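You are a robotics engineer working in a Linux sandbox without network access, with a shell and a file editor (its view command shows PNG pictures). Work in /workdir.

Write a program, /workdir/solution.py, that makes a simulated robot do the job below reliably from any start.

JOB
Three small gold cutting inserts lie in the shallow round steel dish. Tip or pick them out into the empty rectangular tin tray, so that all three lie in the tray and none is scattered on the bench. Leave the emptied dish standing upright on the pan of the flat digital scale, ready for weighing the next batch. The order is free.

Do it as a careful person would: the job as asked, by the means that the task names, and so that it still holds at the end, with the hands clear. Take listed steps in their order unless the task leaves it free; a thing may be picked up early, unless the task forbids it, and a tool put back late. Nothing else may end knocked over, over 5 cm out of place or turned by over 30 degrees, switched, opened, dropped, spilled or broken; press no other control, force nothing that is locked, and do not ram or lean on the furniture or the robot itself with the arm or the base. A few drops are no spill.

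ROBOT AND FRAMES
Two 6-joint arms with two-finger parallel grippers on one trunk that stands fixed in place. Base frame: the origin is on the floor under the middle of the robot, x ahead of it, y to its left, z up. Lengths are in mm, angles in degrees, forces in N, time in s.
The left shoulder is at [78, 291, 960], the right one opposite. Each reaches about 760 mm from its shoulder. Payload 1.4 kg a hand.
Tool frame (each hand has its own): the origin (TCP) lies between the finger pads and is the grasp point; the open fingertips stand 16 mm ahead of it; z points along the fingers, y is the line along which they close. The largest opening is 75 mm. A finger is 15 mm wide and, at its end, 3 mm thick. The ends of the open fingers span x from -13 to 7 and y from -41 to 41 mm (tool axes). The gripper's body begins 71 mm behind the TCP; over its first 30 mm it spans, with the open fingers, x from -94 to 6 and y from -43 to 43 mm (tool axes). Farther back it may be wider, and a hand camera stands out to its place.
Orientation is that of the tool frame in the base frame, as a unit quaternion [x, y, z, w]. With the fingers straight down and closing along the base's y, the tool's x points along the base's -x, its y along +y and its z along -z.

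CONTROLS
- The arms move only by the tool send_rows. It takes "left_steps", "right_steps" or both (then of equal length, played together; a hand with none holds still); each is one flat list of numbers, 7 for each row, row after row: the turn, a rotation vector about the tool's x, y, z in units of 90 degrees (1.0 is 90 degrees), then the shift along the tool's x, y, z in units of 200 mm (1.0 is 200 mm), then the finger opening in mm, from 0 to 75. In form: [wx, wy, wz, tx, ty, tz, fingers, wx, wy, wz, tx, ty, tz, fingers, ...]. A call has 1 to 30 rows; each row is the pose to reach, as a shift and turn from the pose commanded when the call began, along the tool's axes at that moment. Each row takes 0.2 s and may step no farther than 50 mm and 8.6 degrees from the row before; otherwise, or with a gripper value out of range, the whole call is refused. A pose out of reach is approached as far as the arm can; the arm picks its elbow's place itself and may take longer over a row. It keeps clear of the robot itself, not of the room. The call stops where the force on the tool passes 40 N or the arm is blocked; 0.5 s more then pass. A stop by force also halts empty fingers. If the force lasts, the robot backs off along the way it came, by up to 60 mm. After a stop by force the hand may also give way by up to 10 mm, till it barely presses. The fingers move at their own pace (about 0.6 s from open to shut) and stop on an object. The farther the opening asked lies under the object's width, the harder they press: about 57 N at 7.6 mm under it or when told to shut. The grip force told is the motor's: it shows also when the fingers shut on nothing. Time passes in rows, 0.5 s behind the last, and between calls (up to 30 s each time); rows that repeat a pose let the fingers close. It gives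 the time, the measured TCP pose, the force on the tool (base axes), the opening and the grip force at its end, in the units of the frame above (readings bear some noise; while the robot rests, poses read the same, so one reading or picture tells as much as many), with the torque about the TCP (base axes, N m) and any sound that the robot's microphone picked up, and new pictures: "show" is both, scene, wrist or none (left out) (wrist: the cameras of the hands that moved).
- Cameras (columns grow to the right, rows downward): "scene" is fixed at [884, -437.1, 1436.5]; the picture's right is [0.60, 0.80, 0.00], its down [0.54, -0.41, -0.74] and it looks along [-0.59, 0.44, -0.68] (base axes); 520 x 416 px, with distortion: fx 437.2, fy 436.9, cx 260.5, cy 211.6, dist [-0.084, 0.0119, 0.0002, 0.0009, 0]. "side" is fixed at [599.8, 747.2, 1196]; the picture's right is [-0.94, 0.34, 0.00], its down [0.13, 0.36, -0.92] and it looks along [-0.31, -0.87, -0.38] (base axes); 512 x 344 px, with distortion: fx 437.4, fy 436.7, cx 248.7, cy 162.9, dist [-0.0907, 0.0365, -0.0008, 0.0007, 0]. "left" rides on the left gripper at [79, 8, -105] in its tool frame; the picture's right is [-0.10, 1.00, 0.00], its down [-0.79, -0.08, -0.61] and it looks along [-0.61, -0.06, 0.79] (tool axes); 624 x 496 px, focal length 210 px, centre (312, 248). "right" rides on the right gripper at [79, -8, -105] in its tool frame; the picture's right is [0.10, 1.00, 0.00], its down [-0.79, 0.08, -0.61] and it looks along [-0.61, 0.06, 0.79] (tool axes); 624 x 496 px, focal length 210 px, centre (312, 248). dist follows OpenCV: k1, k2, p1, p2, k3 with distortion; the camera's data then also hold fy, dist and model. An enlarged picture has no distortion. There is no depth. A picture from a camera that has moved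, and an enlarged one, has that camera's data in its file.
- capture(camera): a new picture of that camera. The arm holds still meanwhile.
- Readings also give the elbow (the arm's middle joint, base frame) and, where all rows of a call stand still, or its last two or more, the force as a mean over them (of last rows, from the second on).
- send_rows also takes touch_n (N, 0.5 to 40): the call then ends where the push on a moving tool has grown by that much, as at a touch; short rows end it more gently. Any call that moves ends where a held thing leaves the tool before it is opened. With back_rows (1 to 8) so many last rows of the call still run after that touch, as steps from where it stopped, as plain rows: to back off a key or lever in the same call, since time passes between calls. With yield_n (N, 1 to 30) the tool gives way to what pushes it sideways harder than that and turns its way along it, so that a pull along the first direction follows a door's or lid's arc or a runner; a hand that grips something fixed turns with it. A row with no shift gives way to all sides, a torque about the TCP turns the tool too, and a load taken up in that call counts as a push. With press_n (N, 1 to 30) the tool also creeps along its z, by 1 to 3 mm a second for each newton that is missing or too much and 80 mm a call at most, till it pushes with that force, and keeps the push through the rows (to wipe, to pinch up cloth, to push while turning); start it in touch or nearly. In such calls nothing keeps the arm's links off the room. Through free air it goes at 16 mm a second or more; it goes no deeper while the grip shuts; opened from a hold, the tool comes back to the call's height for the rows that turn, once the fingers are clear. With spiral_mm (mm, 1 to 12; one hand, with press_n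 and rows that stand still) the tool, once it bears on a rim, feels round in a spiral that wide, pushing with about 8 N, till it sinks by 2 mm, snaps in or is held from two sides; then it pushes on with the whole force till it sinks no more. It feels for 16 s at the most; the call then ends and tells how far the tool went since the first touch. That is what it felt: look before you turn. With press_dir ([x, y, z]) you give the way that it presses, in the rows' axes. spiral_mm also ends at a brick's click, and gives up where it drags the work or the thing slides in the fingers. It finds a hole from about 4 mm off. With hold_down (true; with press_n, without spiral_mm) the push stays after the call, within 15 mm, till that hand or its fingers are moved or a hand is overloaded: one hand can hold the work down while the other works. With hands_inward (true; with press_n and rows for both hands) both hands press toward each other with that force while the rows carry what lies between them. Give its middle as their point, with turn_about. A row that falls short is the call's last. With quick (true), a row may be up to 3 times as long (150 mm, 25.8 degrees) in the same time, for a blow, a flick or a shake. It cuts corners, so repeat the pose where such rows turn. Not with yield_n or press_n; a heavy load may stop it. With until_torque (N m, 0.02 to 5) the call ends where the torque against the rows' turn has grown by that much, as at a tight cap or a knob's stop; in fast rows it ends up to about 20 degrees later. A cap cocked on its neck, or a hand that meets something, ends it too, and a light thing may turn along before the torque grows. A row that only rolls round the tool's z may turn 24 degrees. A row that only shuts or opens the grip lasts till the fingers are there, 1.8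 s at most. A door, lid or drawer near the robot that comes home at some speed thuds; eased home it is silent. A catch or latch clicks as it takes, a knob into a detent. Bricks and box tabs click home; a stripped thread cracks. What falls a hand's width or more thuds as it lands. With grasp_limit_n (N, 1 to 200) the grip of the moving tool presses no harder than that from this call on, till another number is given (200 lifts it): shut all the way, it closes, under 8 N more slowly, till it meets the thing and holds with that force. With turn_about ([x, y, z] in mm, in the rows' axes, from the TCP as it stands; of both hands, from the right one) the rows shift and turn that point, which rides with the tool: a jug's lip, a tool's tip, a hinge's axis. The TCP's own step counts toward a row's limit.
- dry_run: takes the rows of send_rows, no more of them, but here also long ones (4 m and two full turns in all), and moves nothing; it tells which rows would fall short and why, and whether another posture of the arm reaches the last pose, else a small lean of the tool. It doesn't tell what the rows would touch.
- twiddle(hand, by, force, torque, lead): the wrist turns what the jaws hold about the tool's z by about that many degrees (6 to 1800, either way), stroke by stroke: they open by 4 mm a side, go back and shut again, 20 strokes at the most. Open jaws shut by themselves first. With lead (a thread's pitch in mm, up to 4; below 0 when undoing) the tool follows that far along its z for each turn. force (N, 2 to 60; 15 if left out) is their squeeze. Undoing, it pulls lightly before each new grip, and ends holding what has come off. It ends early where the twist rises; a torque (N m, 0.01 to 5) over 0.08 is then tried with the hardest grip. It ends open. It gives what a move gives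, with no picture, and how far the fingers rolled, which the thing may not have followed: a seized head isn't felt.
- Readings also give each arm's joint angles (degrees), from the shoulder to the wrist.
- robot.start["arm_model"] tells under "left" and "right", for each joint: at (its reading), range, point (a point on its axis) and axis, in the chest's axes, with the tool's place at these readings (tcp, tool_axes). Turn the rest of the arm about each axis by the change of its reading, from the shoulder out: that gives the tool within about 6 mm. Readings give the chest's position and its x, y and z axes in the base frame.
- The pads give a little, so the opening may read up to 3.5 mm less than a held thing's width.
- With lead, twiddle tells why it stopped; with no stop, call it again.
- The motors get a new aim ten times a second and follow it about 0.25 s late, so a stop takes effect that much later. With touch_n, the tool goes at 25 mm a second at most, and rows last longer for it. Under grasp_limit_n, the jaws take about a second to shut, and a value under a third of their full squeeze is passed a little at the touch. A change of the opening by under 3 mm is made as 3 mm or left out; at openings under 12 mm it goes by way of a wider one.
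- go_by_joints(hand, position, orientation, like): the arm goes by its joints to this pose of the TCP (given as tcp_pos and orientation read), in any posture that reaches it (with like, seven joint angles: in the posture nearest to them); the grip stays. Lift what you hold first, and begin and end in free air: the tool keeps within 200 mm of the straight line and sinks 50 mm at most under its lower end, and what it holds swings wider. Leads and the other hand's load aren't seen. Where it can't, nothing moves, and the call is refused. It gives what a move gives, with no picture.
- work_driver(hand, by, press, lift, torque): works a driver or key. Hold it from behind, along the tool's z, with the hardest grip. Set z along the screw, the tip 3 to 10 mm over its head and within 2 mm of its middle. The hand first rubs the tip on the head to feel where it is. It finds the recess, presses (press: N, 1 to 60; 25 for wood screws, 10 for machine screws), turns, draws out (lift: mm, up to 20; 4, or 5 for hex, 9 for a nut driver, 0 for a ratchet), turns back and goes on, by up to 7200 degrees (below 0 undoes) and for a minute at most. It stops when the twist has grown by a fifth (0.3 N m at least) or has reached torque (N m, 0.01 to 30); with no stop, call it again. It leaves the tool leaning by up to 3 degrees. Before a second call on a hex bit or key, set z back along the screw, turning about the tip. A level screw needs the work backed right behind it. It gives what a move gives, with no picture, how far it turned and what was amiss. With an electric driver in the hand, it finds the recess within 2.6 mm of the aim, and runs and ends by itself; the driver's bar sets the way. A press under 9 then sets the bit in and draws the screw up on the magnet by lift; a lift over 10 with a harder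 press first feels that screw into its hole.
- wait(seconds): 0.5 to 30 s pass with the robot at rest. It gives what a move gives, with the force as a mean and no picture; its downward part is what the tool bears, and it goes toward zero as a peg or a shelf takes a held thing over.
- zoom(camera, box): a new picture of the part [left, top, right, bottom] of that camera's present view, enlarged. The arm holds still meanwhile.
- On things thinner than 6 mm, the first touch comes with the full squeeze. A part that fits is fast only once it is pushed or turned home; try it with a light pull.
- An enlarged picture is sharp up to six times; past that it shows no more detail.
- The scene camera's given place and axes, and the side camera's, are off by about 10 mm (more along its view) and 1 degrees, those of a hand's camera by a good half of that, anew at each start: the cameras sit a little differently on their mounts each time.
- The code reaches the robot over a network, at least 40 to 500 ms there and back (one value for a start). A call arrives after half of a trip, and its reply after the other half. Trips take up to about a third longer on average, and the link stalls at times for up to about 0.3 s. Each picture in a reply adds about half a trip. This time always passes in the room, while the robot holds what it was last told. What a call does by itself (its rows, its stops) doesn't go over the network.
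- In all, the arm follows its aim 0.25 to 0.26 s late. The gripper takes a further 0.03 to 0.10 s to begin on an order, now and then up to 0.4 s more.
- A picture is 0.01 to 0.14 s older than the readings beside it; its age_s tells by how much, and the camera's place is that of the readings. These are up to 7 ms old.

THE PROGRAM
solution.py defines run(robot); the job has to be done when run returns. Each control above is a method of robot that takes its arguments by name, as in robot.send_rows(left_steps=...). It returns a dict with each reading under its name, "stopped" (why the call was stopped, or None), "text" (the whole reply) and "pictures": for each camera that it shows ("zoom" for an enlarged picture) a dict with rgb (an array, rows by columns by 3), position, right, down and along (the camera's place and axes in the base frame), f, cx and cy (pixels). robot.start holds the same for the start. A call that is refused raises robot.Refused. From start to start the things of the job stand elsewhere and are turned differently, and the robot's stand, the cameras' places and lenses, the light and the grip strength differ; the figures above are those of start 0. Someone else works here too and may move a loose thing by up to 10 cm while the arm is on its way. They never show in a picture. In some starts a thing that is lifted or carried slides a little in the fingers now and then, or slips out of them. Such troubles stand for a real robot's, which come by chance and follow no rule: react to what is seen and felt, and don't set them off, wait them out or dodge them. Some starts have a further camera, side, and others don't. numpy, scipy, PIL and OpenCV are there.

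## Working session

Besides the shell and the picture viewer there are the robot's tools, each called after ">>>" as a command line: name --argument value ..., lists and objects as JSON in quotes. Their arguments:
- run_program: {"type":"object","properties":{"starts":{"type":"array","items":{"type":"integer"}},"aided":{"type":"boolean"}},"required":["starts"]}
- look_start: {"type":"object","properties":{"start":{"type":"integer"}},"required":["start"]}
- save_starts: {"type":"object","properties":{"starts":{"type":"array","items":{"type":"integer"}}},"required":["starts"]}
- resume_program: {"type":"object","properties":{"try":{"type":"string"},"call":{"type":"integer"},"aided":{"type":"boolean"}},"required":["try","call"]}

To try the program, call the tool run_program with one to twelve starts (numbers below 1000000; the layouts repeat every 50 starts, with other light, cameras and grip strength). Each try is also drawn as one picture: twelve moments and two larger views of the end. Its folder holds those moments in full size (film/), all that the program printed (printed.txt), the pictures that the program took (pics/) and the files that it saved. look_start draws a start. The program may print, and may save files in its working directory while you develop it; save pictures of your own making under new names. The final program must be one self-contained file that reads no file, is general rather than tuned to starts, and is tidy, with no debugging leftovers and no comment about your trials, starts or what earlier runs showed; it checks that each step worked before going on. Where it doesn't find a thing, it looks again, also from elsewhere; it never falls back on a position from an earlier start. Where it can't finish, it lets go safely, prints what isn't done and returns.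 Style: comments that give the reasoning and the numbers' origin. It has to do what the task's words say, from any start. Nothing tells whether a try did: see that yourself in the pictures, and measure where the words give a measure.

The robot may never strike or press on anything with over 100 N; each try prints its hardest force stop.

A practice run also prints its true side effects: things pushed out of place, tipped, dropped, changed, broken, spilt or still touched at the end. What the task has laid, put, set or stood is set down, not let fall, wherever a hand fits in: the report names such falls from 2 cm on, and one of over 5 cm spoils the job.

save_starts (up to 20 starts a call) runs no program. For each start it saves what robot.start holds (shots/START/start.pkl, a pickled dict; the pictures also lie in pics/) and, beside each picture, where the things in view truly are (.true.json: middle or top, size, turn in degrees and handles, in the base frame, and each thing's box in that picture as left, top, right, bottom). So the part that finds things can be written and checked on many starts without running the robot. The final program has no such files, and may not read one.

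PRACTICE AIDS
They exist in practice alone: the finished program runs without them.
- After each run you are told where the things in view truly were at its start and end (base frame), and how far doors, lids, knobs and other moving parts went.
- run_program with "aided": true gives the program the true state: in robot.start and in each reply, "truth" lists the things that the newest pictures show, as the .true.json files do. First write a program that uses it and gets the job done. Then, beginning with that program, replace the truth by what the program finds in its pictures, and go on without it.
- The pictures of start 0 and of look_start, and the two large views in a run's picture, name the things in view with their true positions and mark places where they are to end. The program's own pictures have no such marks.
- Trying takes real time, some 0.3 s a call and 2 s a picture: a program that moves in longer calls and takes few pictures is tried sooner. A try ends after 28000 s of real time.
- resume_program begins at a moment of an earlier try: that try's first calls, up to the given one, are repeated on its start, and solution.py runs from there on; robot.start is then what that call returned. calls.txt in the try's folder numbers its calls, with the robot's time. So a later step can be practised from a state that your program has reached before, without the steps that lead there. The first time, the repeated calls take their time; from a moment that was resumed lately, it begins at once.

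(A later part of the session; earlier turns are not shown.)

```bash
cd /workdir && cat dev/faults.py; cat parts/z_debug.py; tail -5 solution.py; ls; ls runs | tail -20
```

```text
# dev only: faults made by the program itself, keyed on the thousands of the start number
import os as _os
_K = int(_os.getcwd().split('start')[-1]) // 1000 if 'start' in _os.getcwd() else 0
_done = set()
def _once(k):
    if k in _done: return False
    _done.add(k); print('FAULT', k); return True
def _before(cls, name, f):
    old = getattr(cls, name)
    def new(self, *a, **k):
        f(self, *a, **k); return old(self, *a, **k)
    setattr(cls, name, new)
def _drop(h):
    h.grip(30); h.lift(h.tip[2] + 45); h.grip(0)
def _lay(j):
    h, d, t = j.right, j.poses['dish'], j.poses['tray']
    if _K == 1 and _once('bench'):
        way = (t - d)[:3] / apart(t, d); p = d[:3] + 100 * way; p[2] = BENCH + 48
        h.move(p, h.leaning(p)); _drop(h)
    if _K in (2, 3, 4, 12) and _once('wall'):
        p = d[:3] + 62 * unit(h.bearing(d) + {2: 180, 3: 0, 4: -90, 12: -135}[_K]); p[2] = BENCH + 50
        h.move(p, h.leaning(p)); _drop(h)
    if _K == 13 and _once('flare'):
        way = (t - d)[:3] / apart(t, d); p = d[:3] + 80 * way; p[2] = BENCH + 50
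        h.move(p, h.leaning(p)); _drop(h)
    if _K in (15, 16) and _once('by tray'):
        way = (d - t)[:3] / apart(t, d); p = t[:3].copy()
        while outside(p, t, TRAY_SIZE) < (8 if _K == 15 else 16): p = p + way
        p[2] = BENCH + 30
        h.move(p + 20 * UP, h.leaning(p)); h.move(p, h.leaning(p)); _drop(h)
    if _K == 7 and _once('tray belief'):
        j.poses['tray'] = t + [-70, 70, 0, 15]
_before(Job, 'lay_in_tray', _lay)
def _pick(j, inserts):
    if _K == 7 and _once('dish belief'):
        j.poses['dish'] = j.poses['dish'] + [-60, -80, 0, 0]; inserts[:, :2] += [-60, -80]
    if _K == 9 and _once('right reach'): raise DishOutOfReach('x')
_before(Job, 'pick', _pick)
def _take(j, h):
    if _K == 7 and _once('dish belief 2'): j.poses['dish'] = j.poses['dish'] + [-90, 40, 0, 0]
    if _K == 8 and _once('left reach'): raise DishOutOfReach('x')
_before(Job, 'take_dish', _take)
def _carry(j, h, wary):
    if _K == 10 and _once('scale belief'): j.poses['scale'] = j.poses['scale'] + [70, 70, 0, 10]
    if _K == 11 and _once('scale belief'): j.poses['scale'] = j.poses['scale'] + [-95, -20, 0, 0]
_before(Job, 'carry_to_pan', _carry)
def _down(j, h, spot):
    if _K == 18 and _once('late scale'):
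        j.steer_dish(h, np.r_[j.pan()[:2] + [50, 75], 816], 8); spot[:2] = j.poses['dish'][:2]; j.poses['scale'] = j.poses['scale'] + [50, 75, 0, 0]
_before(Job, 'set_dish_down', _down)
_steers = [0]
def _steer(j, h, goal, slack, swing=np.eye(3)):
    _steers[0] += 1
    if _steers[0] == 2 and _K in (5, 6, 14, 17) and _once('dish drop'):
        if _K != 5:
            g = placed(np.array([20, -85 - {6: 25, 14: 0, 17: 70}[_K], 36]), j.poses['scale'])
            j.steer_dish(h, g, 15)
        j._up = j.dish_up
        h.grip(40); h.lift(h.tip[2] + 30); h.grip(0)
_before(Job, 'steer_dish', _steer)


import sys as _sys, io as _io, pickle as _pickle, time as _time, traceback as _tb
np.set_printoptions(precision=1, suppress=True, linewidth=200)
_LOG = []; _N = [0]
def _f(x):
    if isinstance(x, (float, np.floating)): return '%.2f' % x
    if isinstance(x, np.ndarray): return 'R' if x.shape == (3, 3) else ('arr' if x.size > 20 else str(x).replace('\n', ''))
    if isinstance(x, (tuple, list)): return '(' + ','.join(map(_f, x)) + ')'
    if isinstance(x, (Hand, View)): return getattr(x, 'side', 'v')[0]
    return str(x)
def _wrap(cls, name, after=lambda s: '', pre=False):
    old = getattr(cls, name)
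    def new(self, *a, **k):
        if pre: print('>', name, *map(_f, a))
        r = old(self, *a, **k)
        if cls is View: _LOG.append((name, {**self.__dict__, 'edges': None, 'free': self.free > 0}, a, r))
        print('#%d' % _N[0], name, *map(_f, a if name != 'see_dish' else ()), '->', _f(r), after(self), '[L%d]' % (len(_LOG) - 1) if cls is View else '')
        return r
    setattr(cls, name, new)
_h = lambda s: 'tip %s press %.1f w %.1f rise %.1f lean %.0f elb %.0f' % (s.tip, s.press, s.width, s.rise, np.degrees(np.arccos(-s.axes[2,2])), s.angles[2])
for _n in ('move', 'shift', 'lower', 'grip'): _wrap(Hand, _n, _h)
for _n in ('search', 'confirm', 'inserts', 'camera_place'): _wrap(View, _n)
for _n in ('pick', 'lay_in_tray', 'take_dish', 'steer_dish', 'carry_to_pan', 'see_dish_on_pan', 'stray_inserts', 'hidden_inserts', 'find', 'draw_dish_nearer'):
    if hasattr(Job, _n): _wrap(Job, _n, pre=True)
_wrap(Job, 'see_dish', lambda s: 'foot %s up %s' % (s.poses['dish'][:3], np.degrees(s.dish_up[:2])))
class _Robot:
    def __init__(s, r): s.r = r; s.start = r.start; s.Refused = r.Refused
    def __getattr__(s, n):
        def call(**k):
            _N[0] += 1; o = getattr(s.r, n)(**k)
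            if o.get('stopped') or 'out of reach' in o['text'] or 'ound' in o['text'].replace('round', ''): print('!!TEXT', o.get('stopped'), [l for l in o['text'].splitlines() if not l.startswith(('left_', 'right_', 'chest'))])
            return o
        return call
_run = run
def run(robot):
    old = _sys.stdout; _sys.stdout = buf = _io.StringIO(); t0 = _time.process_time()
    try: _run(_Robot(robot))
    except Exception: print('CRASH', _tb.format_exc())
    finally:
        _sys.stdout = old; text = buf.getvalue(); open('out.txt', 'w').write(text); _pickle.dump(_LOG, open('log.pkl', 'wb'))
        print('calls', _N[0], 'cpu %.0f' % (_time.process_time() - t0), 'picks', text.count('> pick'), 'takes', text.count('> take_dish'), 'stops', text.count('!!TEXT'))
        print(*[l for l in text.splitlines() if l.startswith(('Not done', 'Stopped', 'CRASH'))])
            g = placed(np.array([20, -85 - {6: 25, 14: 0, 17: 70}[_K], 36]), j.poses['scale'])
            j.steer_dish(h, g, 15)
        j._up = j.dish_up
        h.grip(40); h.lift(h.tip[2] + 30); h.grip(0)
_before(Job, 'steer_dish', _steer)
dev
parts
parts_bak_014
pics
runs
shots
solution.py
src
start0
view
014_start6033
014_start7034
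015_start12036
015_start13038
015_start14039
015_start2030
015_start2035
015_start4037
016_start10019
016_start11025
016_start13038
016_start15009
016_start8013
016_start9015
017_start10019
017_start11025
017_start214
017_start420
017_start573
017_start726
```

>>> run_program --starts '[10019,11025,17007,18012,14021,1003,726,214]' --aided true

```text
start 10019: the program ran to its end; ended at 267 s after 178 calls; force stops 0; side effects: none; picture: runs/018_start10019/film.png
truly, at the start (base frame, mm): carbide turning insert middle [515.0, -48.0, 796.0], turned -90.0 degrees; tin tray top [418.0, -270.0, 783.0], turned 54.0 degrees; carbide turning insert middle [515.0, -92.0, 796.0], turned -90.0 degrees; carbide turning insert middle [554.0, -70.0, 796.0], turned -90.0 degrees; steel parts dish middle [530.0, -70.0, 801.0], turned -90.0 degrees; parts scale pan top [518.0, 130.0, 798.0], turned -90.0 degrees; tin tray middle [418.0, -270.0, 789.0], turned 54.0 degrees; parts scale tare button middle [414.0, 75.0, 799.0], slid to -0.0 (shut 0.0, open 2.0); parts scale middle [500.0, 130.0, 789.0], turned -90.0 degrees
truly, at the end (base frame, mm): carbide turning insert middle [393.0, -295.0, 786.0], turned -141.0 degrees; tin tray top [418.0, -270.0, 783.0], turned 54.0 degrees; carbide turning insert middle [416.0, -272.0, 786.0], turned -136.0 degrees; carbide turning insert middle [433.0, -247.0, 786.0], turned -134.0 degrees; steel parts dish middle [524.0, 126.0, 819.0], turned -90.0 degrees; parts scale pan top [518.0, 130.0, 798.0], turned -90.0 degrees; tin tray middle [418.0, -270.0, 789.0], turned 54.0 degrees; parts scale tare button middle [414.0, 75.0, 799.0], slid to -0.0 (shut 0.0, open 2.0); parts scale middle [500.0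, 130.0, 789.0], turned -90.0 degrees; flat steel bar middle [635.0, 350.0, 782.0], turned -85.0 degrees; vice jaw middle [335.0, 750.0, 850.0], slid to 0.0 (shut 0.0, open 80.0); 4 mm twist drill bit middle [675.0, 210.0, 827.0], turned 90.0 degrees; 5 mm twist drill bit middle [675.0, 180.0, 833.0], turned -145.0 degrees
truly, parts that move: parts scale tare button slides from 0 (shut) to 2 (open) mm: -0 at the start, -0 to -0 on the way, -0 at the end; vice jaw slides from 0 (shut) to 80 (open) mm: 0 at the start, 0 to 0 on the way, 0 at the end; vice screw bar turns from 0 (shut) to 200 (open) degrees: 0 at the start, 0 to 0 on the way, 0 at the end; caliper slider slides from 0 (shut) to 140 (open) mm: 0 at the start, 0 to 0 on the way, 0 at the end
calls 178 cpu 25 picks 3 takes 2 stops 0

start 11025: the program ran to its end; ended at 257 s after 179 calls; force stops 0; side effects: none; picture: runs/018_start11025/film.png
truly, at the start (base frame, mm): carbide turning insert middle [465.0, 52.0, 796.0], turned -90.0 degrees; tin tray top [459.0, -256.0, 783.0], turned 61.0 degrees; carbide turning insert middle [465.0, 8.0, 796.0], turned -90.0 degrees; carbide turning insert middle [504.0, 30.0, 796.0], turned -90.0 degrees; steel parts dish middle [480.0, 30.0, 801.0], turned -90.0 degrees; parts scale pan top [468.0, 230.0, 798.0], turned -90.0 degrees; parts scale tare button middle [364.0, 175.0, 799.0], slid to -0.0 (shut 0.0, open 2.0); parts scale middle [450.0, 230.0, 789.0], turned -90.0 degrees; tin tray middle [459.0, -256.0, 789.0], turned 61.0 degrees; 5 mm twist drill bit middle [625.0, 280.0, 833.0], turned -145.0 degrees; drill stand middle [625.0, 250.0, 800.0], turned -90.0 degrees; 4 mm twist drill bit middle [625.0, 310.0,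 827.0], turned 90.0 degrees
truly, at the end (base frame, mm): carbide turning insert middle [441.0, -283.0, 786.0], turned -135.0 degrees; tin tray top [459.0, -256.0, 783.0], turned 61.0 degrees; carbide turning insert middle [458.0, -259.0, 786.0], turned -132.0 degrees; carbide turning insert middle [471.0, -230.0, 786.0], turned -128.0 degrees; steel parts dish middle [472.0, 228.0, 819.0], turned -68.0 degrees; parts scale pan top [468.0, 230.0, 798.0], turned -90.0 degrees; parts scale tare button middle [364.0, 175.0, 799.0], slid to -0.0 (shut 0.0, open 2.0); parts scale middle [450.0, 230.0, 789.0], turned -90.0 degrees; tin tray middle [459.0, -256.0, 789.0], turned 61.0 degrees; flat steel bar middle [585.0, 450.0, 782.0], turned -85.0 degrees; 4 mm twist drill bit middle [625.0, 310.0, 827.0], turned 90.0 degrees; 5 mm twist drill bit middle [625.0, 280.0, 833.0], turned -145.0 degrees; cut-off axle rod middle [555.0, -550.0, 786.0], turned -87.0 degrees; drill stand middle [625.0, 250.0, 800.0], turned -90.0 degrees; cut-off bolt middle [599.0, -548.0, 785.0], turned -70.0 degrees
truly, parts that move: parts scale tare button slides from 0 (shut) to 2 (open) mm: -0 at the start, -0 to -0 on the way, -0 at the end; caliper slider slides from 0 (shut) to 140 (open) mm: 0 at the start, 0 to 0 on the way, 0 at the end
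calls 179 cpu 24 picks 3 takes 2 stops 0

start 17007: the program ran to its end; ended at 401 s after 252 calls; force stops 0; side effects: none; picture: runs/018_start17007/film.png
truly, at the start (base frame, mm): carbide turning insert middle [415.0, 2.0, 796.0], turned -90.0 degrees; tin tray top [429.0, -286.0, 783.0], turned -142.0 degrees; carbide turning insert middle [415.0, -42.0, 796.0], turned -90.0 degrees; carbide turning insert middle [454.0, -20.0, 796.0], turned -90.0 degrees; steel parts dish middle [430.0, -20.0, 801.0], turned -90.0 degrees; parts scale pan top [418.0, 180.0, 798.0], turned -90.0 degrees; parts scale tare button middle [314.0, 125.0, 799.0], slid to -0.0 (shut 0.0, open 2.0); parts scale middle [400.0, 180.0, 789.0], turned -90.0 degrees; tin tray middle [429.0, -286.0, 789.0], turned -142.0 degrees; 5 mm twist drill bit middle [575.0, 230.0, 833.0], turned -145.0 degrees; drill stand middle [575.0, 200.0, 800.0], turned -90.0 degrees; 4 mm twist drill bit middle [575.0, 260.0, 827.0], turned 90.0 degrees
truly, at the end (base frame, mm): carbide turning insert middle [404.0, -306.0, 786.0], turned -141.0 degrees; tin tray top [429.0, -286.0, 783.0], turned -142.0 degrees; carbide turning insert middle [429.0, -288.0, 786.0], turned -138.0 degrees; carbide turning insert middle [453.0, -267.0, 786.0], turned -135.0 degrees; steel parts dish middle [423.0, 175.0, 819.0], turned -64.0 degrees; parts scale pan top [418.0, 180.0, 798.0], turned -90.0 degrees; tin tray middle [429.0, -286.0, 789.0], turned -142.0 degrees; parts scale middle [400.0, 180.0, 789.0], turned -90.0 degrees; parts scale tare button middle [314.0, 125.0, 799.0], slid to -0.0 (shut 0.0, open 2.0); flat steel bar middle [535.0, 400.0, 782.0], turned -85.0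 degrees; 4 mm twist drill bit middle [575.0, 260.0, 827.0], turned 90.0 degrees; 5 mm twist drill bit middle [575.0, 230.0, 833.0], turned -145.0 degrees; drill stand middle [575.0, 200.0, 800.0], turned -90.0 degrees; cut-off axle rod middle [505.0, -600.0, 786.0], turned -87.0 degrees; cut-off bolt middle [549.0, -598.0, 785.0], turned -70.0 degrees; centre punch middle [650.0, -230.0, 785.0], turned -22.0 degrees
truly, parts that move: parts scale tare button slides from 0 (shut) to 2 (open) mm: -0 at the start, -0 to -0 on the way, -0 at the end; caliper slider slides from 0 (shut) to 140 (open) mm: 0 at the start, 0 to 0 on the way, 0 at the end
calls 252 cpu 62 picks 3 takes 6 stops 0

start 18012: the program ran to its end; ended at 313 s after 206 calls; force stops 0; side effects: none; picture: runs/018_start18012/film.png
truly, at the start (base frame, mm): carbide turning insert middle [515.0, 2.0, 796.0], turned -90.0 degrees; tin tray top [412.0, -236.0, 783.0], turned 0.0 degrees; carbide turning insert middle [515.0, -42.0, 796.0], turned -90.0 degrees; carbide turning insert middle [554.0, -20.0, 796.0], turned -90.0 degrees; steel parts dish middle [530.0, -20.0, 801.0], turned -90.0 degrees; parts scale pan top [518.0, 180.0, 798.0], turned -90.0 degrees; tin tray middle [412.0, -236.0, 789.0], turned 0.0 degrees; parts scale tare button middle [414.0, 125.0, 799.0], slid to -0.0 (shut 0.0, open 2.0); parts scale middle [500.0, 180.0, 789.0], turned -90.0 degrees
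truly, at the end (base frame, mm): carbide turning insert middle [380.0, -237.0, 786.0], turned -124.0 degrees; tin tray top [412.0, -236.0, 783.0], turned 0.0 degrees; carbide turning insert middle [411.0, -239.0, 786.0], turned -127.0 degrees; carbide turning insert middle [448.0, -239.0, 786.0], turned -128.0 degrees; steel parts dish middle [523.0, 174.0, 819.0], turned -89.0 degrees; parts scale pan top [518.0, 180.0, 798.0], turned -90.0 degrees; tin tray middle [412.0, -236.0, 789.0], turned 0.0 degrees; parts scale tare button middle [414.0, 125.0, 799.0], slid to -0.0 (shut 0.0, open 2.0); parts scale middle [500.0, 180.0, 789.0], turned -90.0 degrees; flat steel bar middle [635.0, 400.0, 782.0], turned -85.0 degrees; 4 mm twist drill bit middle [675.0, 260.0, 827.0], turned 90.0 degrees; 5 mm twist drill bit middle [675.0, 230.0, 833.0], turned -145.0 degrees; drill stand middle [675.0, 200.0, 800.0], turned -90.0 degrees
truly, parts that move: parts scale tare button slides from 0 (shut) to 2 (open) mm: -0 at the start, -0 to -0 on the way, -0 at the end; caliper slider slides from 0 (shut) to 140 (open) mm: 0 at the start, 0 to 0 on the way, 0 at the end
calls 206 cpu 25 picks 3 takes 2 stops 0

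start 14021: the program ran to its end; ended at 307 s after 188 calls; force stops 0; side effects: none; picture: runs/018_start14021/film.png
truly, at the start (base frame, mm): carbide turning insert middle [515.0, 52.0, 796.0], turned -90.0 degrees; tin tray top [543.0, -241.0, 783.0], turned 94.0 degrees; carbide turning insert middle [515.0, 8.0, 796.0], turned -90.0 degrees; carbide turning insert middle [554.0, 30.0, 796.0], turned -90.0 degrees; steel parts dish middle [530.0, 30.0, 801.0], turned -90.0 degrees; parts scale pan top [518.0, 230.0, 798.0], turned -90.0 degrees; parts scale tare button middle [414.0, 175.0, 799.0], slid to -0.0 (shut 0.0, open 2.0); parts scale middle [500.0, 230.0, 789.0], turned -90.0 degrees; tin tray middle [543.0, -241.0, 789.0], turned 94.0 degrees; 5 mm twist drill bit middle [675.0, 280.0, 833.0], turned -145.0 degrees; drill stand middle [675.0, 250.0, 800.0], turned -90.0 degrees; 4 mm twist drill bit middle [675.0, 310.0, 827.0], turned 90.0 degrees
truly, at the end (base frame, mm): carbide turning insert middle [549.0, -271.0, 786.0], turned -135.0 degrees; tin tray top [543.0, -241.0, 783.0], turned 94.0 degrees; carbide turning insert middle [544.0, -242.0, 786.0], turned -130.0 degrees; carbide turning insert middle [546.0, -210.0, 786.0], turned -128.0 degrees; steel parts dish middle [528.0, 228.0, 819.0], turned -83.0 degrees; parts scale pan top [518.0, 230.0, 798.0], turned -90.0 degrees; parts scale tare button middle [414.0, 175.0, 799.0], slid to -0.0 (shut 0.0, open 2.0); parts scale middle [500.0, 230.0, 789.0], turned -90.0 degrees; tin tray middle [543.0, -241.0, 789.0], turned 94.0 degrees; flat steel bar middle [635.0, 450.0, 782.0], turned -85.0 degrees; 4 mm twist drill bit middle [675.0, 310.0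, 827.0], turned 90.0 degrees; 5 mm twist drill bit middle [675.0, 280.0, 833.0], turned -145.0 degrees; cut-off axle rod middle [605.0, -550.0, 786.0], turned -87.0 degrees; drill stand middle [675.0, 250.0, 800.0], turned -90.0 degrees
truly, parts that move: parts scale tare button slides from 0 (shut) to 2 (open) mm: -0 at the start, -0 to -0 on the way, -0 at the end; caliper slider slides from 0 (shut) to 140 (open) mm: 0 at the start, 0 to 0 on the way, 0 at the end; left tool rest slides from 0 (shut) to 14 (open) mm: 0 at the start, 0 to 0 on the way, 0 at the end; left eye shield turns from 0 (shut) to 95 (open) degrees: -0 at the start, -0 to -0 on the way, -0 at the end
calls 188 cpu 28 picks 3 takes 2 stops 0

start 1003: the program ran to its end; ended at 343 s after 188 calls; force stops 0; side effects: none; picture: runs/018_start1003/film.png
truly, at the start (base frame, mm): carbide turning insert middle [415.0, 2.0, 796.0], turned -90.0 degrees; tin tray top [446.0, -345.0, 783.0], turned -179.0 degrees; carbide turning insert middle [415.0, -42.0, 796.0], turned -90.0 degrees; carbide turning insert middle [454.0, -20.0, 796.0], turned -90.0 degrees; steel parts dish middle [430.0, -20.0, 801.0], turned -90.0 degrees; parts scale pan top [418.0, 180.0, 798.0], turned -90.0 degrees; parts scale tare button middle [314.0, 125.0, 799.0], slid to -0.0 (shut 0.0, open 2.0); parts scale middle [400.0, 180.0, 789.0], turned -90.0 degrees; 5 mm twist drill bit middle [575.0, 230.0, 833.0], turned -145.0 degrees; tin tray middle [446.0, -345.0, 789.0], turned -179.0 degrees; drill stand middle [575.0, 200.0, 800.0], turned -90.0 degrees; 4 mm twist drill bit middle [575.0, 260.0, 827.0], turned 90.0 degrees; flat steel bar middle [535.0, 400.0, 782.0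], turned -85.0 degrees; digital caliper middle [670.0, 195.0, 784.0], turned -90.0 degrees; centre punch middle [650.0, -230.0, 785.0], turned -22.0 degrees; caliper slider middle [679.0, 262.0, 787.0], slid to 0.0 (shut 0.0, open 140.0)
truly, at the end (base frame, mm): carbide turning insert middle [444.0, -348.0, 786.0], turned -146.0 degrees; tin tray top [446.0, -345.0, 783.0], turned -179.0 degrees; carbide turning insert middle [478.0, -344.0, 786.0], turned -145.0 degrees; carbide turning insert middle [418.0, -348.0, 786.0], turned -147.0 degrees; steel parts dish middle [421.0, 177.0, 819.0], turned -71.0 degrees; parts scale pan top [418.0, 180.0, 798.0], turned -90.0 degrees; tin tray middle [446.0, -345.0, 789.0], turned -179.0 degrees; parts scale middle [400.0, 180.0, 789.0], turned -90.0 degrees; parts scale tare button middle [314.0, 125.0, 799.0], slid to -0.0 (shut 0.0, open 2.0); flat steel bar middle [535.0, 400.0, 782.0], turned -85.0 degrees; 4 mm twist drill bit middle [575.0, 260.0, 827.0], turned 90.0 degrees; 5 mm twist drill bit middle [575.0, 230.0, 833.0], turned -145.0 degrees; drill stand middle [575.0, 200.0, 800.0], turned -90.0 degrees; cut-off axle rod middle [505.0, -600.0, 786.0], turned -87.0 degrees; cut-off bolt middle [549.0, -598.0, 785.0], turned -70.0 degrees; centre punch middle [650.0, -230.0, 785.0], turned -22.0 degrees
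truly, parts that move: parts scale tare button slides from 0 (shut) to 2 (open) mm: -0 at the start, -0 to -0 on the way, -0 at the end; caliper slider slides from 0 (shut) to 140 (open) mm: 0 at the start, 0 to 0 on the way, 0 at the end; left tool rest slides from 0 (shut) to 14 (open) mm: 0 at the start, 0 to 0 on the way, 0 at the end
calls 188 cpu 19 picks 4 takes 1 stops 0

start 726: the program ran to its end; ended at 282 s after 167 calls; force stops 0; side effects: none; picture: runs/018_start726/film.png
truly, at the start (base frame, mm): carbide turning insert middle [465.0, -48.0, 796.0], turned -90.0 degrees; tin tray top [416.0, -340.0, 783.0], turned 70.0 degrees; carbide turning insert middle [465.0, -92.0, 796.0], turned -90.0 degrees; carbide turning insert middle [504.0, -70.0, 796.0], turned -90.0 degrees; steel parts dish middle [480.0, -70.0, 801.0], turned -90.0 degrees; parts scale pan top [468.0, 130.0, 798.0], turned -90.0 degrees; parts scale tare button middle [364.0, 75.0, 799.0], slid to -0.0 (shut 0.0, open 2.0); parts scale middle [450.0, 130.0, 789.0], turned -90.0 degrees; tin tray middle [416.0, -340.0, 789.0], turned 70.0 degrees; 5 mm twist drill bit middle [625.0, 180.0, 833.0], turned -145.0 degrees; 4 mm twist drill bit middle [625.0, 210.0, 827.0], turned 90.0 degrees; drill stand middle [625.0, 150.0, 800.0], turned -90.0 degrees; centre punch middle [700.0, -281.0, 785.0], turned -22.0 degrees; flat steel bar middle [585.0, 350.0, 782.0], turned -85.0 degrees
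truly, at the end (base frame, mm): carbide turning insert middle [407.0, -370.0, 786.0], turned -154.0 degrees; tin tray top [416.0, -340.0, 783.0], turned 70.0 degrees; carbide turning insert middle [417.0, -341.0, 786.0], turned -148.0 degrees; carbide turning insert middle [429.0, -312.0, 786.0], turned -145.0 degrees; steel parts dish middle [473.0, 127.0, 819.0], turned -70.0 degrees; parts scale pan top [468.0, 130.0, 798.0], turned -90.0 degrees; tin tray middle [416.0, -340.0, 789.0], turned 70.0 degrees; parts scale middle [450.0, 130.0, 789.0], turned -90.0 degrees; parts scale tare button middle [364.0, 75.0, 799.0], slid to -0.0 (shut 0.0, open 2.0); flat steel bar middle [585.0, 350.0, 782.0], turned -85.0 degrees; 4 mm twist drill bit middle [625.0, 210.0, 827.0], turned 90.0 degrees; 5 mm twist drill bit middle [625.0, 180.0, 833.0], turned -145.0 degrees; vice jaw middle [285.0, 750.0, 850.0], slid to 0.0 (shut 0.0, open 80.0); drill stand middle [625.0, 150.0, 800.0], turned -90.0 degrees; vice screw bar middle [210.0, 750.0, 826.0], turned to 0.0 degrees (shut 0.0, open 200.0)
truly, parts that move: parts scale tare button slides from 0 (shut) to 2 (open) mm: -0 at the start, -0 to -0 on the way, -0 at the end; vice jaw slides from 0 (shut) to 80 (open) mm: 0 at the start, 0 to 0 on the way, 0 at the end; vice screw bar turns from 0 (shut) to 200 (open) degrees: 0 at the start, 0 to 0 on the way, 0 at the end; caliper slider slides from 0 (shut) to 140 (open) mm: 0 at the start, 0 to 0 on the way, 0 at the end
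calls 167 cpu 17 picks 3 takes 1 stops 0

start 214: the program ran to its end; ended at 229 s after 165 calls; force stops 0; side effects: none; picture: runs/018_start214/film.png
truly, at the start (base frame, mm): carbide turning insert middle [415.0, 52.0, 796.0], turned -90.0 degrees; tin tray top [467.0, -207.0, 783.0], turned -119.0 degrees; carbide turning insert middle [415.0, 8.0, 796.0], turned -90.0 degrees; carbide turning insert middle [454.0, 30.0, 796.0], turned -90.0 degrees; steel parts dish middle [430.0, 30.0, 801.0], turned -90.0 degrees; parts scale pan top [418.0, 230.0, 798.0], turned -90.0 degrees; parts scale tare button middle [314.0, 175.0, 799.0], slid to -0.0 (shut 0.0, open 2.0); parts scale middle [400.0, 230.0, 789.0], turned -90.0 degrees; tin tray middle [467.0, -207.0, 789.0], turned -119.0 degrees; 5 mm twist drill bit middle [575.0, 280.0, 833.0], turned -145.0 degrees; drill stand middle [575.0, 250.0, 800.0], turned -90.0 degrees; 4 mm twist drill bit middle [575.0, 310.0, 827.0], turned 90.0 degrees; flat steel bar middle [535.0, 450.0, 782.0], turned -85.0 degrees; digital caliper middle [670.0, 245.0, 784.0], turned -90.0 degrees
truly, at the end (base frame, mm): carbide turning insert middle [464.0, -189.0, 786.0], turned -124.0 degrees; tin tray top [467.0, -207.0, 783.0], turned -119.0 degrees; carbide turning insert middle [468.0, -218.0, 786.0], turned -128.0 degrees; carbide turning insert middle [445.0, -229.0, 786.0], turned -128.0 degrees; steel parts dish middle [424.0, 229.0, 819.0], turned -64.0 degrees; parts scale pan top [418.0, 230.0, 798.0], turned -90.0 degrees; parts scale middle [400.0, 230.0, 789.0], turned -90.0 degrees; parts scale tare button middle [314.0, 175.0, 799.0], slid to -0.0 (shut 0.0, open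 2.0); tin tray middle [467.0, -207.0, 789.0], turned -119.0 degrees; 4 mm twist drill bit middle [575.0, 310.0, 827.0], turned 90.0 degrees; 5 mm twist drill bit middle [575.0, 280.0, 833.0], turned -145.0 degrees; flat steel bar middle [535.0, 450.0, 782.0], turned -85.0 degrees; drill stand middle [575.0, 250.0, 800.0], turned -90.0 degrees; cut-off axle rod middle [505.0, -550.0, 786.0], turned -87.0 degrees; cut-off bolt middle [549.0, -548.0, 785.0], turned -70.0 degrees; caliper slider middle [679.0, 312.0, 787.0], slid to 0.0 (shut 0.0, open 140.0)
truly, parts that move: parts scale tare button slides from 0 (shut) to 2 (open) mm: -0 at the start, -0 to -0 on the way, -0 at the end; caliper slider slides from 0 (shut) to 140 (open) mm: 0 at the start, 0 to 0 on the way, 0 at the end
calls 165 cpu 18 picks 3 takes 1 stops 0
```

```bash
cd /workdir && awk '/FAULT/{f=1} f' runs/018_start17007/out.txt | cut -c1-210 | grep -v 'camera_place' | head -170
```

```text
FAULT dish drop
> steer_dish l [416.   14.4 816. ] 15
#153 shift [-17.4  28.8   1.9] R 10 False -> True tip [451.   63.4 838.9] press -10.4 w 2.5 rise -3.0 lean 26 elb 88 
#154 search dish [0. 0. 0. 0.] 30 (6,6,10) -> (0.68,[-0.3 -0.3  0.   1.4],[-0.2 -0.1 -0.3])  [L64]
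#154 see_dish -> True foot [416.8  13.2 819.1] up [-0.2  0.1] 
#154 steer_dish l [416.   14.4 816. ] 15 -> True  
#155 grip 40 -> None tip [450.3  58.3 842.7] press -7.4 w 39.4 rise -3.0 lean 28 elb 88 
#156 shift [ 0.   0.  22.6] -> True tip [450.2  56.9 870.7] press -3.0 w 39.4 rise -3.0 lean 29 elb 88 
#157 grip 0 -> None tip [449.9  57.2 871.5] press -2.2 w 0.0 rise -3.0 lean 29 elb 88 
> steer_dish l [374.1 184.9 816. ] 25 R
#158 shift [-59.6 180.3  -3.1] R 10 False -> True tip [388.2 236.8 868.4] press 1.0 w 0.0 rise -3.0 lean 29 elb 122 
#158 steer_dish l [374.1 184.9 816. ] 25 R -> False  
#158 carry_to_pan l -> False  
#159 grip 36 -> None tip [388.3 237.2 868.4] press 0.9 w 36.0 rise -3.0 lean 29 elb 122 
#160 shift [ 0.   0.  55.9] -> True tip [388.2 236.8 923.4] press -0.8 w 36.0 rise -3.0 lean 34 elb 122 
> see_dish_on_pan l
> find l dish
#161 move [ 275.7  219.9 1000. ] R 60 -> True tip [ 274.3  220.3 1000.2] press 2.4 w 60.1 rise -3.0 lean 10 elb 107 
#162 search dish [0. 0. 0. 0.] 250 (4,4,6) -> (0.32,[-23.6 -42.6  -0.    1.2],[-0.5 -1.6  0.9])  [L66]
#162 search dish [0. 0. 0. 0.] 250 (4,4,6) -> (0.32,[-29.1 -35.9  -0.    0.8],[-1.2 -1.6  1. ])  [L67]
#162 search dish [0. 0. 0. 0.] 250 (4,4,6) -> (0.31,[-54.3 -20.5  -0.    4.1],[ 1.3 -0.6  0.3])  [L68]
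#162 search dish [0. 0. 0. 0.] 250 (4,4,6) -> (0.31,[ -81.6 -214.7    0.    -3.3],[ 4.3 -1.3 -1.3])  [L69]
#162 search dish [0. 0. 0. 0.] 250 (4,4,6) -> (0.33,[-18.5 -35.3  -0.   -0.7],[ 0.2 -1.   0.2])  [L70]
#162 search dish [0. 0. 0. 0.] 250 (4,4,6) -> (0.29,[-38.6  -9.    0.   -0.5],[ 4.   1.5 -1.7])  [L71]
#162 see_dish -> False foot [372.  184.2 816. ] up [-0.1 -0. ] 
#163 move [ 372.6   76.7 1000. ] R 60 -> True tip [371.5  74.3 999.5] press -1.2 w 60.1 rise -3.0 lean 20 elb 84 
#165 search dish [0. 0. 0. 0.] 250 (4,4,6) -> (0.80,[-71.2   4.4   0.   -0.1],[ 1.1  0.7 -0.7])  [L73]
#165 search dish [0. 0. 0. 0.] 250 (4,4,6) -> (0.81,[-70.4  -5.   -0.   -2.4],[-2.6 -0.5  4.2])  [L74]
#165 search dish [0. 0. 0. 0.] 250 (4,4,6) -> (0.70,[-103.7    1.9   -0.     2.6],[-4.   6.2  7.4])  [L75]
#165 search dish [0. 0. 0. 0.] 250 (4,4,6) -> (0.77,[-67.5 -34.5  -0.   -0.5],[-8.9 -0.4  2. ])  [L76]
#165 search dish [0. 0. 0. 0.] 250 (4,4,6) -> (0.76,[-33.    1.2   0.   -2.7],[ 1.2 -8.  -1.8])  [L77]
#165 search dish [0. 0. 0. 0.] 250 (4,4,6) -> (0.75,[-69.6  36.3  -0.   -2.4],[ 7.2 -2.2  5.7])  [L78]
#165 see_dish -> True foot [411.6   0.3 782.6] up [-0.7  1.1] 
#166 move [ 311.1   85.9 1000. ] R 60 -> True tip [309.5  84.9 998.7] press 0.5 w 60.1 rise -3.0 lean 20 elb 98 
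#167 search dish [0. 0. 0. 0.] 250 (4,4,6) -> (0.74,[0.3 1.9 0.  0.4],[ 1.4 -0.6 -0.3])  [L79]
#167 search dish [0. 0. 0. 0.] 250 (4,4,6) -> (0.73,[ 0.6 -4.5 -0.   1.9],[-1.7 -2.1  2.8])  [L80]
#167 search dish [0. 0. 0. 0.] 250 (4,4,6) -> (0.59,[-36.5   8.3  -0.    1.4],[-0.4  4.   3.5])  [L81]
#167 search dish [0. 0. 0. 0.] 250 (4,4,6) -> (0.70,[  5.3 -35.4  -0.    0.1],[-7.7 -1.9  1.8])  [L82]
#167 search dish [0. 0. 0. 0.] 250 (4,4,6) -> (0.71,[ 39.6 -10.3  -0.   -1.2],[-1.4 -9.4  3.8])  [L83]
#167 search dish [0. 0. 0. 0.] 250 (4,4,6) -> (0.61,[-7.2 32.3 -0.   0.3],[ 6.1 -2.5  2.2])  [L84]
#167 see_dish -> True foot [409.7  -3.  781.3] up [0.6 1.4] 
#167 find l dish -> [409.7  -3.  781.3   0. ]  
> find l scale
#168 move [ 275.2  217.1 1000. ] R 60 -> True tip [ 274.3  217.4 1000.3] press 1.3 w 60.1 rise -3.0 lean 10 elb 106 
#169 search scale [398.4 169.7 780.   -0.9] 250 (1.50,1.50,5) -> (0.76,[398.4 170.  780.   -1. ],[ 0.1  0.  -0.6])  [L85]
#169 find l scale -> [398.4 170.  780.   -1. ]  
#169 see_dish_on_pan l -> False  
> take_dish l
#170 move [448.3  55.1 849.5] R 36 -> True tip [448.5  56.8 849.5] press 1.0 w 36.0 rise -3.6 lean 23 elb 92 
#171 search dish [0. 0. 0. 0.] 130 (4,4,10) -> (0.69,[ 2.6  7.4  0.  -3.4],[-0.4  2.3 -1.1])  [L86]
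#171 see_dish -> True foot [415.1   5.  780.4] up [-1.7  0.9] 
#172 shift [  3.2   5.3 -23.9] -> True tip [452.1  57.7 826.9] press 0.6 w 36.0 rise -3.6 lean 22 elb 91 
#173 shift [  0.2   4.1 -21.3] -> True tip [451.7  62.2 805.2] press 0.9 w 36.0 rise -3.6 lean 21 elb 91 
#174 search dish [0. 0. 0. 0.] 30 (1.50,1.50,5) -> (0.70,[2.3 6.5 0.  4.4],[-0.4 -0.8 -1.6])  [L87]
#174 see_dish -> True foot [417.   11.7 782.1] up [-0.9  0.5] 
#175 grip 0 -> None tip [450.5  59.3 810.8] press 5.5 w 2.5 rise -3.6 lean 23 elb 91 
#175 take_dish l -> True  
> carry_to_pan l
#176 shift [ 0.  0. 35.] R 10 False -> True tip [446.9  70.1 824.8] press -12.1 w 2.5 rise -3.6 lean 19 elb 88 
#177 search dish [0. 0. 0. 0.] 30 (6,6,10) -> (0.46,[ 0.8  4.2 -0.  -1.6],[0.9 1.6 2.9])  [L88]
#177 see_dish -> False foot [413.3  24.5 793.2] up [-0.1 -3.6] 
#177 carry_to_pan l -> False  
#178 shift [ 0.   0.  -5.1] -> True tip [449.2  70.1 825.2] press -7.7 w 2.5 rise -3.6 lean 19 elb 88 
#179 shift [-0.  -0.  -5.5] -> True tip [450.5  69.9 822.2] press -5.0 w 2.5 rise -3.6 lean 19 elb 88 
#180 shift [-2.5  0.1 -3. ] -> True tip [450.2  69.1 822. ] press -4.5 w 2.5 rise -3.6 lean 19 elb 88 
#181 shift [-0.  0. -3.] -> True tip [450.4  69.2 821.5] press -2.3 w 2.5 rise -3.6 lean 19 elb 87 
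#182 shift [-0.  0. -3.] -> True tip [450.6  69.1 821.2] press -0.0 w 2.5 rise -3.6 lean 19 elb 87 
#183 shift [-0.  0. -3.] -> True tip [450.8  69.  820.3] press 2.4 w 2.5 rise -3.6 lean 19 elb 87 
#184 shift [-0.  0. -3.] -> True tip [451.   68.7 819.8] press 2.9 w 2.5 rise -3.6 lean 18 elb 87 
#185 shift [-0.  0. -3.] -> True tip [451.2  68.9 819.6] press 5.9 w 2.5 rise -3.6 lean 18 elb 87 
#185 lower [446.9  70.1 813.7] -> True tip [451.2  68.9 819.6] press 5.9 w 2.5 rise -3.6 lean 18 elb 87 
#186 shift [0.  0.  5.9] -> True tip [451.3  68.9 820.9] press 0.8 w 2.5 rise -3.6 lean 19 elb 87 
#187 grip 36 -> None tip [452.5  65.9 821.4] press 1.5 w 36.3 rise -3.6 lean 19 elb 87 
#188 shift [ 0.   0.  56.5] -> True tip [452.1  63.2 872. ] press -4.3 w 36.3 rise -3.6 lean 23 elb 87 
> see_dish_on_pan l
> find l dish
#189 move [ 309.2  105.7 1000. ] R 60 -> True tip [310.  106.6 998.7] press 0.1 w 60.5 rise -3.6 lean 20 elb 101 
#190 search dish [0. 0. 0. 0.] 250 (4,4,6) -> (0.72,[ -3.7 -12.7  -0.    1.9],[0.2 0.3 0.6])  [L89]
#190 search dish [0. 0. 0. 0.] 250 (4,4,6) -> (0.72,[  0.8 -17.8  -0.    1.6],[-2.4 -2.2  3.5])  [L90]
#190 search dish [0. 0. 0. 0.] 250 (4,4,6) -> (0.63,[-35.4 -10.   -0.    3. ],[-2.9  4.7  1.6])  [L91]
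#190 search dish [0. 0. 0. 0.] 250 (4,4,6) -> (0.69,[  1.6 -49.5  -0.    1.5],[-8.8 -1.2  3.7])  [L92]
#190 search dish [0. 0. 0. 0.] 250 (4,4,6) -> (0.70,[ 36.6 -18.   -0.   -0.9],[-0.7 -8.9  3.2])  [L93]
#190 search dish [0. 0. 0. 0.] 250 (4,4,6) -> (0.61,[-8.3 23.1 -0.   0.2],[ 5.8 -2.   1.5])  [L94]
#190 see_dish -> True foot [410.6  11.1 780.2] up [-0.3  0.2] 
#190 find l dish -> [410.6  11.1 780.2   0. ]  
> find l scale
#191 move [ 275.2  217.3 1000. ] R 60 -> True tip [274.7 217.5 999.3] press 0.7 w 60.5 rise -3.6 lean 10 elb 106 
#192 search scale [398.4 170.  780.   -1. ] 250 (1.50,1.50,5) -> (0.77,[399.5 168.5 780.   -0.8],[-0.2 -0.1  0.7])  [L95]
#192 find l scale -> [399.5 168.5 780.   -0.8]  
#192 see_dish_on_pan l -> False  
> take_dish l
#193 move [446.8  68.7 850.2] R 36 -> True tip [446.3  68.3 850.8] press -0.7 w 36.3 rise -2.9 lean 22 elb 94 
#194 search dish [0. 0. 0. 0.] 130 (4,4,10) -> (0.73,[ 5.6  9.3  0.  -2.4],[ 1.  -0.2 -1.4])  [L96]
#194 see_dish -> True foot [416.   19.3 782.5] up [-0.1  1.1] 
#195 shift [  6.2   9.3 -24.4] -> True tip [454.4  74.4 826.5] press -0.2 w 36.3 rise -2.9 lean 22 elb 94 
#196 shift [ -1.9   2.7 -20.1] -> True tip [451.8  78.1 807.2] press 0.9 w 36.3 rise -2.9 lean 20 elb 94 
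#197 search dish [0. 0. 0. 0.] 30 (1.50,1.50,5) -> (0.74,[1.1 4.8 0.  5.9],[-0.4 -0.2 -0.3])  [L97]
#197 see_dish -> True foot [417.   24.3 782.4] up [0.1 0.8] 
#198 grip 0 -> None tip [449.7  75.3 811.9] press 4.4 w 3.1 rise -2.9 lean 22 elb 94 
#198 take_dish l -> True  
> carry_to_pan l
#199 shift [ 0.  0. 35.] R 10 False -> True tip [444.8  85.2 826.2] press -10.5 w 2.5 rise -2.9 lean 18 elb 91 
#200 search dish [0. 0. 0. 0.] 30 (6,6,10) -> (0.52,[-1.7  2.7 -0.   0.4],[-0.1  1.8  5. ])  [L98]
#200 see_dish -> False foot [412.   36.  793.8] up [ 1.1 -3.2] 
#200 carry_to_pan l -> False  
#201 shift [ 0.  0. -3.] -> True tip [446.9  85.4 826.7] press -8.4 w 2.5 rise -2.9 lean 18 elb 91 
#202 shift [-0. -0. -3.] -> True tip [449.   85.2 826.8] press -5.3 w 2.5 rise -2.9 lean 18 elb 91 
#203 shift [-0. -0. -3.] -> True tip [449.   85.1 826.4] press -2.2 w 2.5 rise -2.9 lean 18 elb 91 
#204 shift [-0.  0. -3.] -> True tip [449.6  86.  825.7] press -1.7 w 2.5 rise -2.9 lean 18 elb 90 
#205 shift [-0. -0. -3.] -> True tip [449.5  85.7 825.5] press 0.6 w 2.5 rise -2.9 lean 18 elb 90 
#206 shift [-0. -0. -3.] -> True tip [449.7  84.8 825. ] press 3.0 w 2.5 rise -2.9 lean 18 elb 90 
#207 shift [-0.  0. -3.] -> True tip [449.8  85.  823.9] press 4.7 w 2.5 rise -2.9 lean 18 elb 90 
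#208 shift [-0.  0. -3.] -> True tip [449.9  85.  823.5] press 7.1 w 2.5 rise -2.9 lean 18 elb 90 
#208 lower [444.8  85.2 820.3] -> True tip [449.9  85.  823.5] press 7.1 w 2.5 rise -2.9 lean 18 elb 90 
#209 shift [0.  0.  7.1] -> True tip [449.8  85.2 824.4] press 0.7 w 2.5 rise -2.9 lean 18 elb 90 
#210 grip 36 -> None tip [451.   82.8 825.7] press 0.7 w 36.3 rise -2.9 lean 19 elb 90 
#211 shift [ 0.   0.  55.7] -> True tip [453.   80.2 878.8] press -4.4 w 36.3 rise -2.9 lean 23 elb 90 
> see_dish_on_pan l
> find l dish
#212 move [ 306.4  115.2 1000. ] R 60 -> True tip [306.8 116.1 999.1] press 0.2 w 60.5 rise -2.9 lean 20 elb 102 
#213 search dish [0. 0. 0. 0.] 250 (4,4,6) -> (0.67,[  2.6 -20.6   0.    1.3],[-1.2  0.1 -1.1])  [L99]
#213 search dish [0. 0. 0. 0.] 250 (4,4,6) -> (0.68,[  4.  -21.8  -0.    0.6],[-3.2 -2.   2. ])  [L100]
#213 search dish [0. 0. 0. 0.] 250 (4,4,6) -> (0.62,[-33.6  -8.9  -0.    1.2],[-2.8  4.5  2.5])  [L101]
#213 search dish [0. 0. 0. 0.] 250 (4,4,6) -> (0.66,[ -6.4 -31.1   0.    1.8],[-1.6  1.6 -0.7])  [L102]
#213 search dish [0. 0. 0. 0.] 250 (4,4,6) -> (0.63,[ 40.7 -31.6  -0.   -0.3],[-3.7 -8.   3.3])  [L103]
#213 search dish [0. 0. 0. 0.] 250 (4,4,6) -> (0.66,[-1.3 17.5 -0.   1. ],[ 5.8 -2.5  2.8])  [L104]
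#213 see_dish -> True foot [409.   25.7 787.1] up [ 1.9 -3.2] 
#213 find l dish -> [409.   25.7 787.1   0. ]  
> find l scale
#214 move [ 276.4  216.1 1000. ] R 60 -> True tip [ 277.2  215.  1000. ] press -1.2 w 60.5 rise -2.9 lean 10 elb 106 
#215 search scale [399.5 168.5 780.   -0.8] 250 (1.50,1.50,5) -> (0.75,[400.  168.3 780.   -0.9],[-0.1 -0.1  0.5])  [L105]
#215 find l scale -> [400.  168.3 780.   -0.9]  
#215 see_dish_on_pan l -> False  
> take_dish l
#216 move [446.6  79.9 858.9] R 36 -> True tip [445.9  80.6 859. ] press 1.4 w 36.3 rise -2.4 lean 18 elb 89 
#217 search dish [0. 0. 0. 0.] 130 (4,4,10) -> (0.71,[ 4.6  6.  -0.  -5.5],[0.3 2.8 1.7])  [L106]
#217 see_dish -> True foot [417.   31.5 784.3] up [-0.9 -2.9] 
#218 shift [  5.6   6.8 -26.3] -> True tip [452.6  85.8 832.9] press 0.5 w 36.3 rise -2.4 lean 18 elb 89 
#219 shift [ -0.8   2.6 -20.2] -> True tip [452.5  86.9 813. ] press -0.1 w 36.3 rise -2.4 lean 16 elb 89 
#220 search dish [0. 0. 0. 0.] 30 (1.50,1.50,5) -> (0.67,[1.3 4.5 0.  3.9],[-0.5 -0.7 -0.2])  [L107]
#220 see_dish -> True foot [418.   36.2 784.7] up [-0.2 -3.4] 
#221 grip 0 -> None tip [451.   85.2 816.4] press 2.0 w 2.5 rise -2.4 lean 18 elb 89 
#221 take_dish l -> True  
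> carry_to_pan l
#222 shift [ 0.  0. 35.] R 10 False -> True tip [446.9  95.4 833.2] press -11.3 w 2.5 rise -2.4 lean 14 elb 86 
#223 search dish [0. 0. 0. 0.] 30 (6,6,10) -> (0.64,[-1.9 -1.9  0.   2.1],[-3.5  2.5 -4.6])  [L108]
#223 see_dish -> True foot [412.9  47.9 799. ] up [ -1.7 -10.3] 
> steer_dish l [418.   36.2 816. ] 25
#224 shift [ 6.  -6.4  6.9] R 10 False -> True tip [454.8  90.2 840.5] press -9.7 w 2.5 rise -2.4 lean 22 elb 87 
#225 search dish [0. 0. 0. 0.] 30 (6,6,10) -> (0.70,[0.9 3.6 0.  4. ],[-2.2  0.8 -5.2])  [L109]
#225 see_dish -> True foot [421.7  42.2 817.3] up [-1.9 -3.7] 
#226 shift [-3.  -4.6 -5.5] R 10 False -> True tip [453.1  86.1 839.9] press -7.9 w 2.5 rise -2.4 lean 26 elb 88 
#227 search dish [0. 0. 0. 0.] 30 (6,6,10) -> (0.70,[0.3 1.7 0.  1.2],[-0.1  0.7 -1.7])  [L110]
#227 see_dish -> True foot [420.2  38.4 821.9] up [-1.2 -0.1] 
#227 steer_dish l [418.   36.2 816. ] 25 -> True  
> steer_dish l [375.8 183.6 816. ] 25 R
#228 shift [-58.7 152.6  -6.7] R 10 False -> True tip [394.5 238.2 832.5] press -9.8 w 2.5 rise -2.4 lean 26 elb 117 
#229 search dish [0. 0. 0. 0.] 30 (6,6,10) -> (0.69,[ 1.6 -3.5 -0.  -1.5],[ 1.6 -0.2  4.6])  [L111]
#229 see_dish -> True foot [377.2 179.1 812.4] up [0.1 1.6] 
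#229 steer_dish l [375.8 183.6 816. ] 25 R -> True  
#230 confirm scale [400.  168.3 780.   -0.9] (1.50,1.50,5) -> (0.77,[401.7 179.  780.   -2.7],[-0.3 -0.1  0.9])  [L112]
> steer_dish l [419.7 178.2 811. ] 8
#231 shift [42.4 -1.6  0.3] R 10 False -> True tip [435.3 236.  834.3] press -8.7 w 2.5 rise -1.5 lean 25 elb 106 
#232 search dish [0. 0. 0. 0.] 30 (6,6,10) -> (0.69,[-1.5  1.3  0.  -3.7],[-0.1 -0.8 -2.2])  [L113]
#232 see_dish -> True foot [416.2 178.7 814.3] up [1.1 0.2] 
#232 steer_dish l [419.7 178.2 811. ] 8 -> True  
#232 carry_to_pan l -> True  
#233 shift [  3.5  -0.5 -10.3] -> True tip [441.6 235.8 825.7] press -7.2 w 2.5 rise -1.5 lean 25 elb 106 
#234 shift [-2.  -0.2 -3. ] -> True tip [438.5 236.2 822. ] press -8.2 w 2.5 rise -1.5 lean 24 elb 106 
#235 shift [ 0.2 -0.5 -3. ] -> True tip [440.2 236.1 821.8] press -5.5 w 2.5 rise -1.5 lean 25 elb 106 
```

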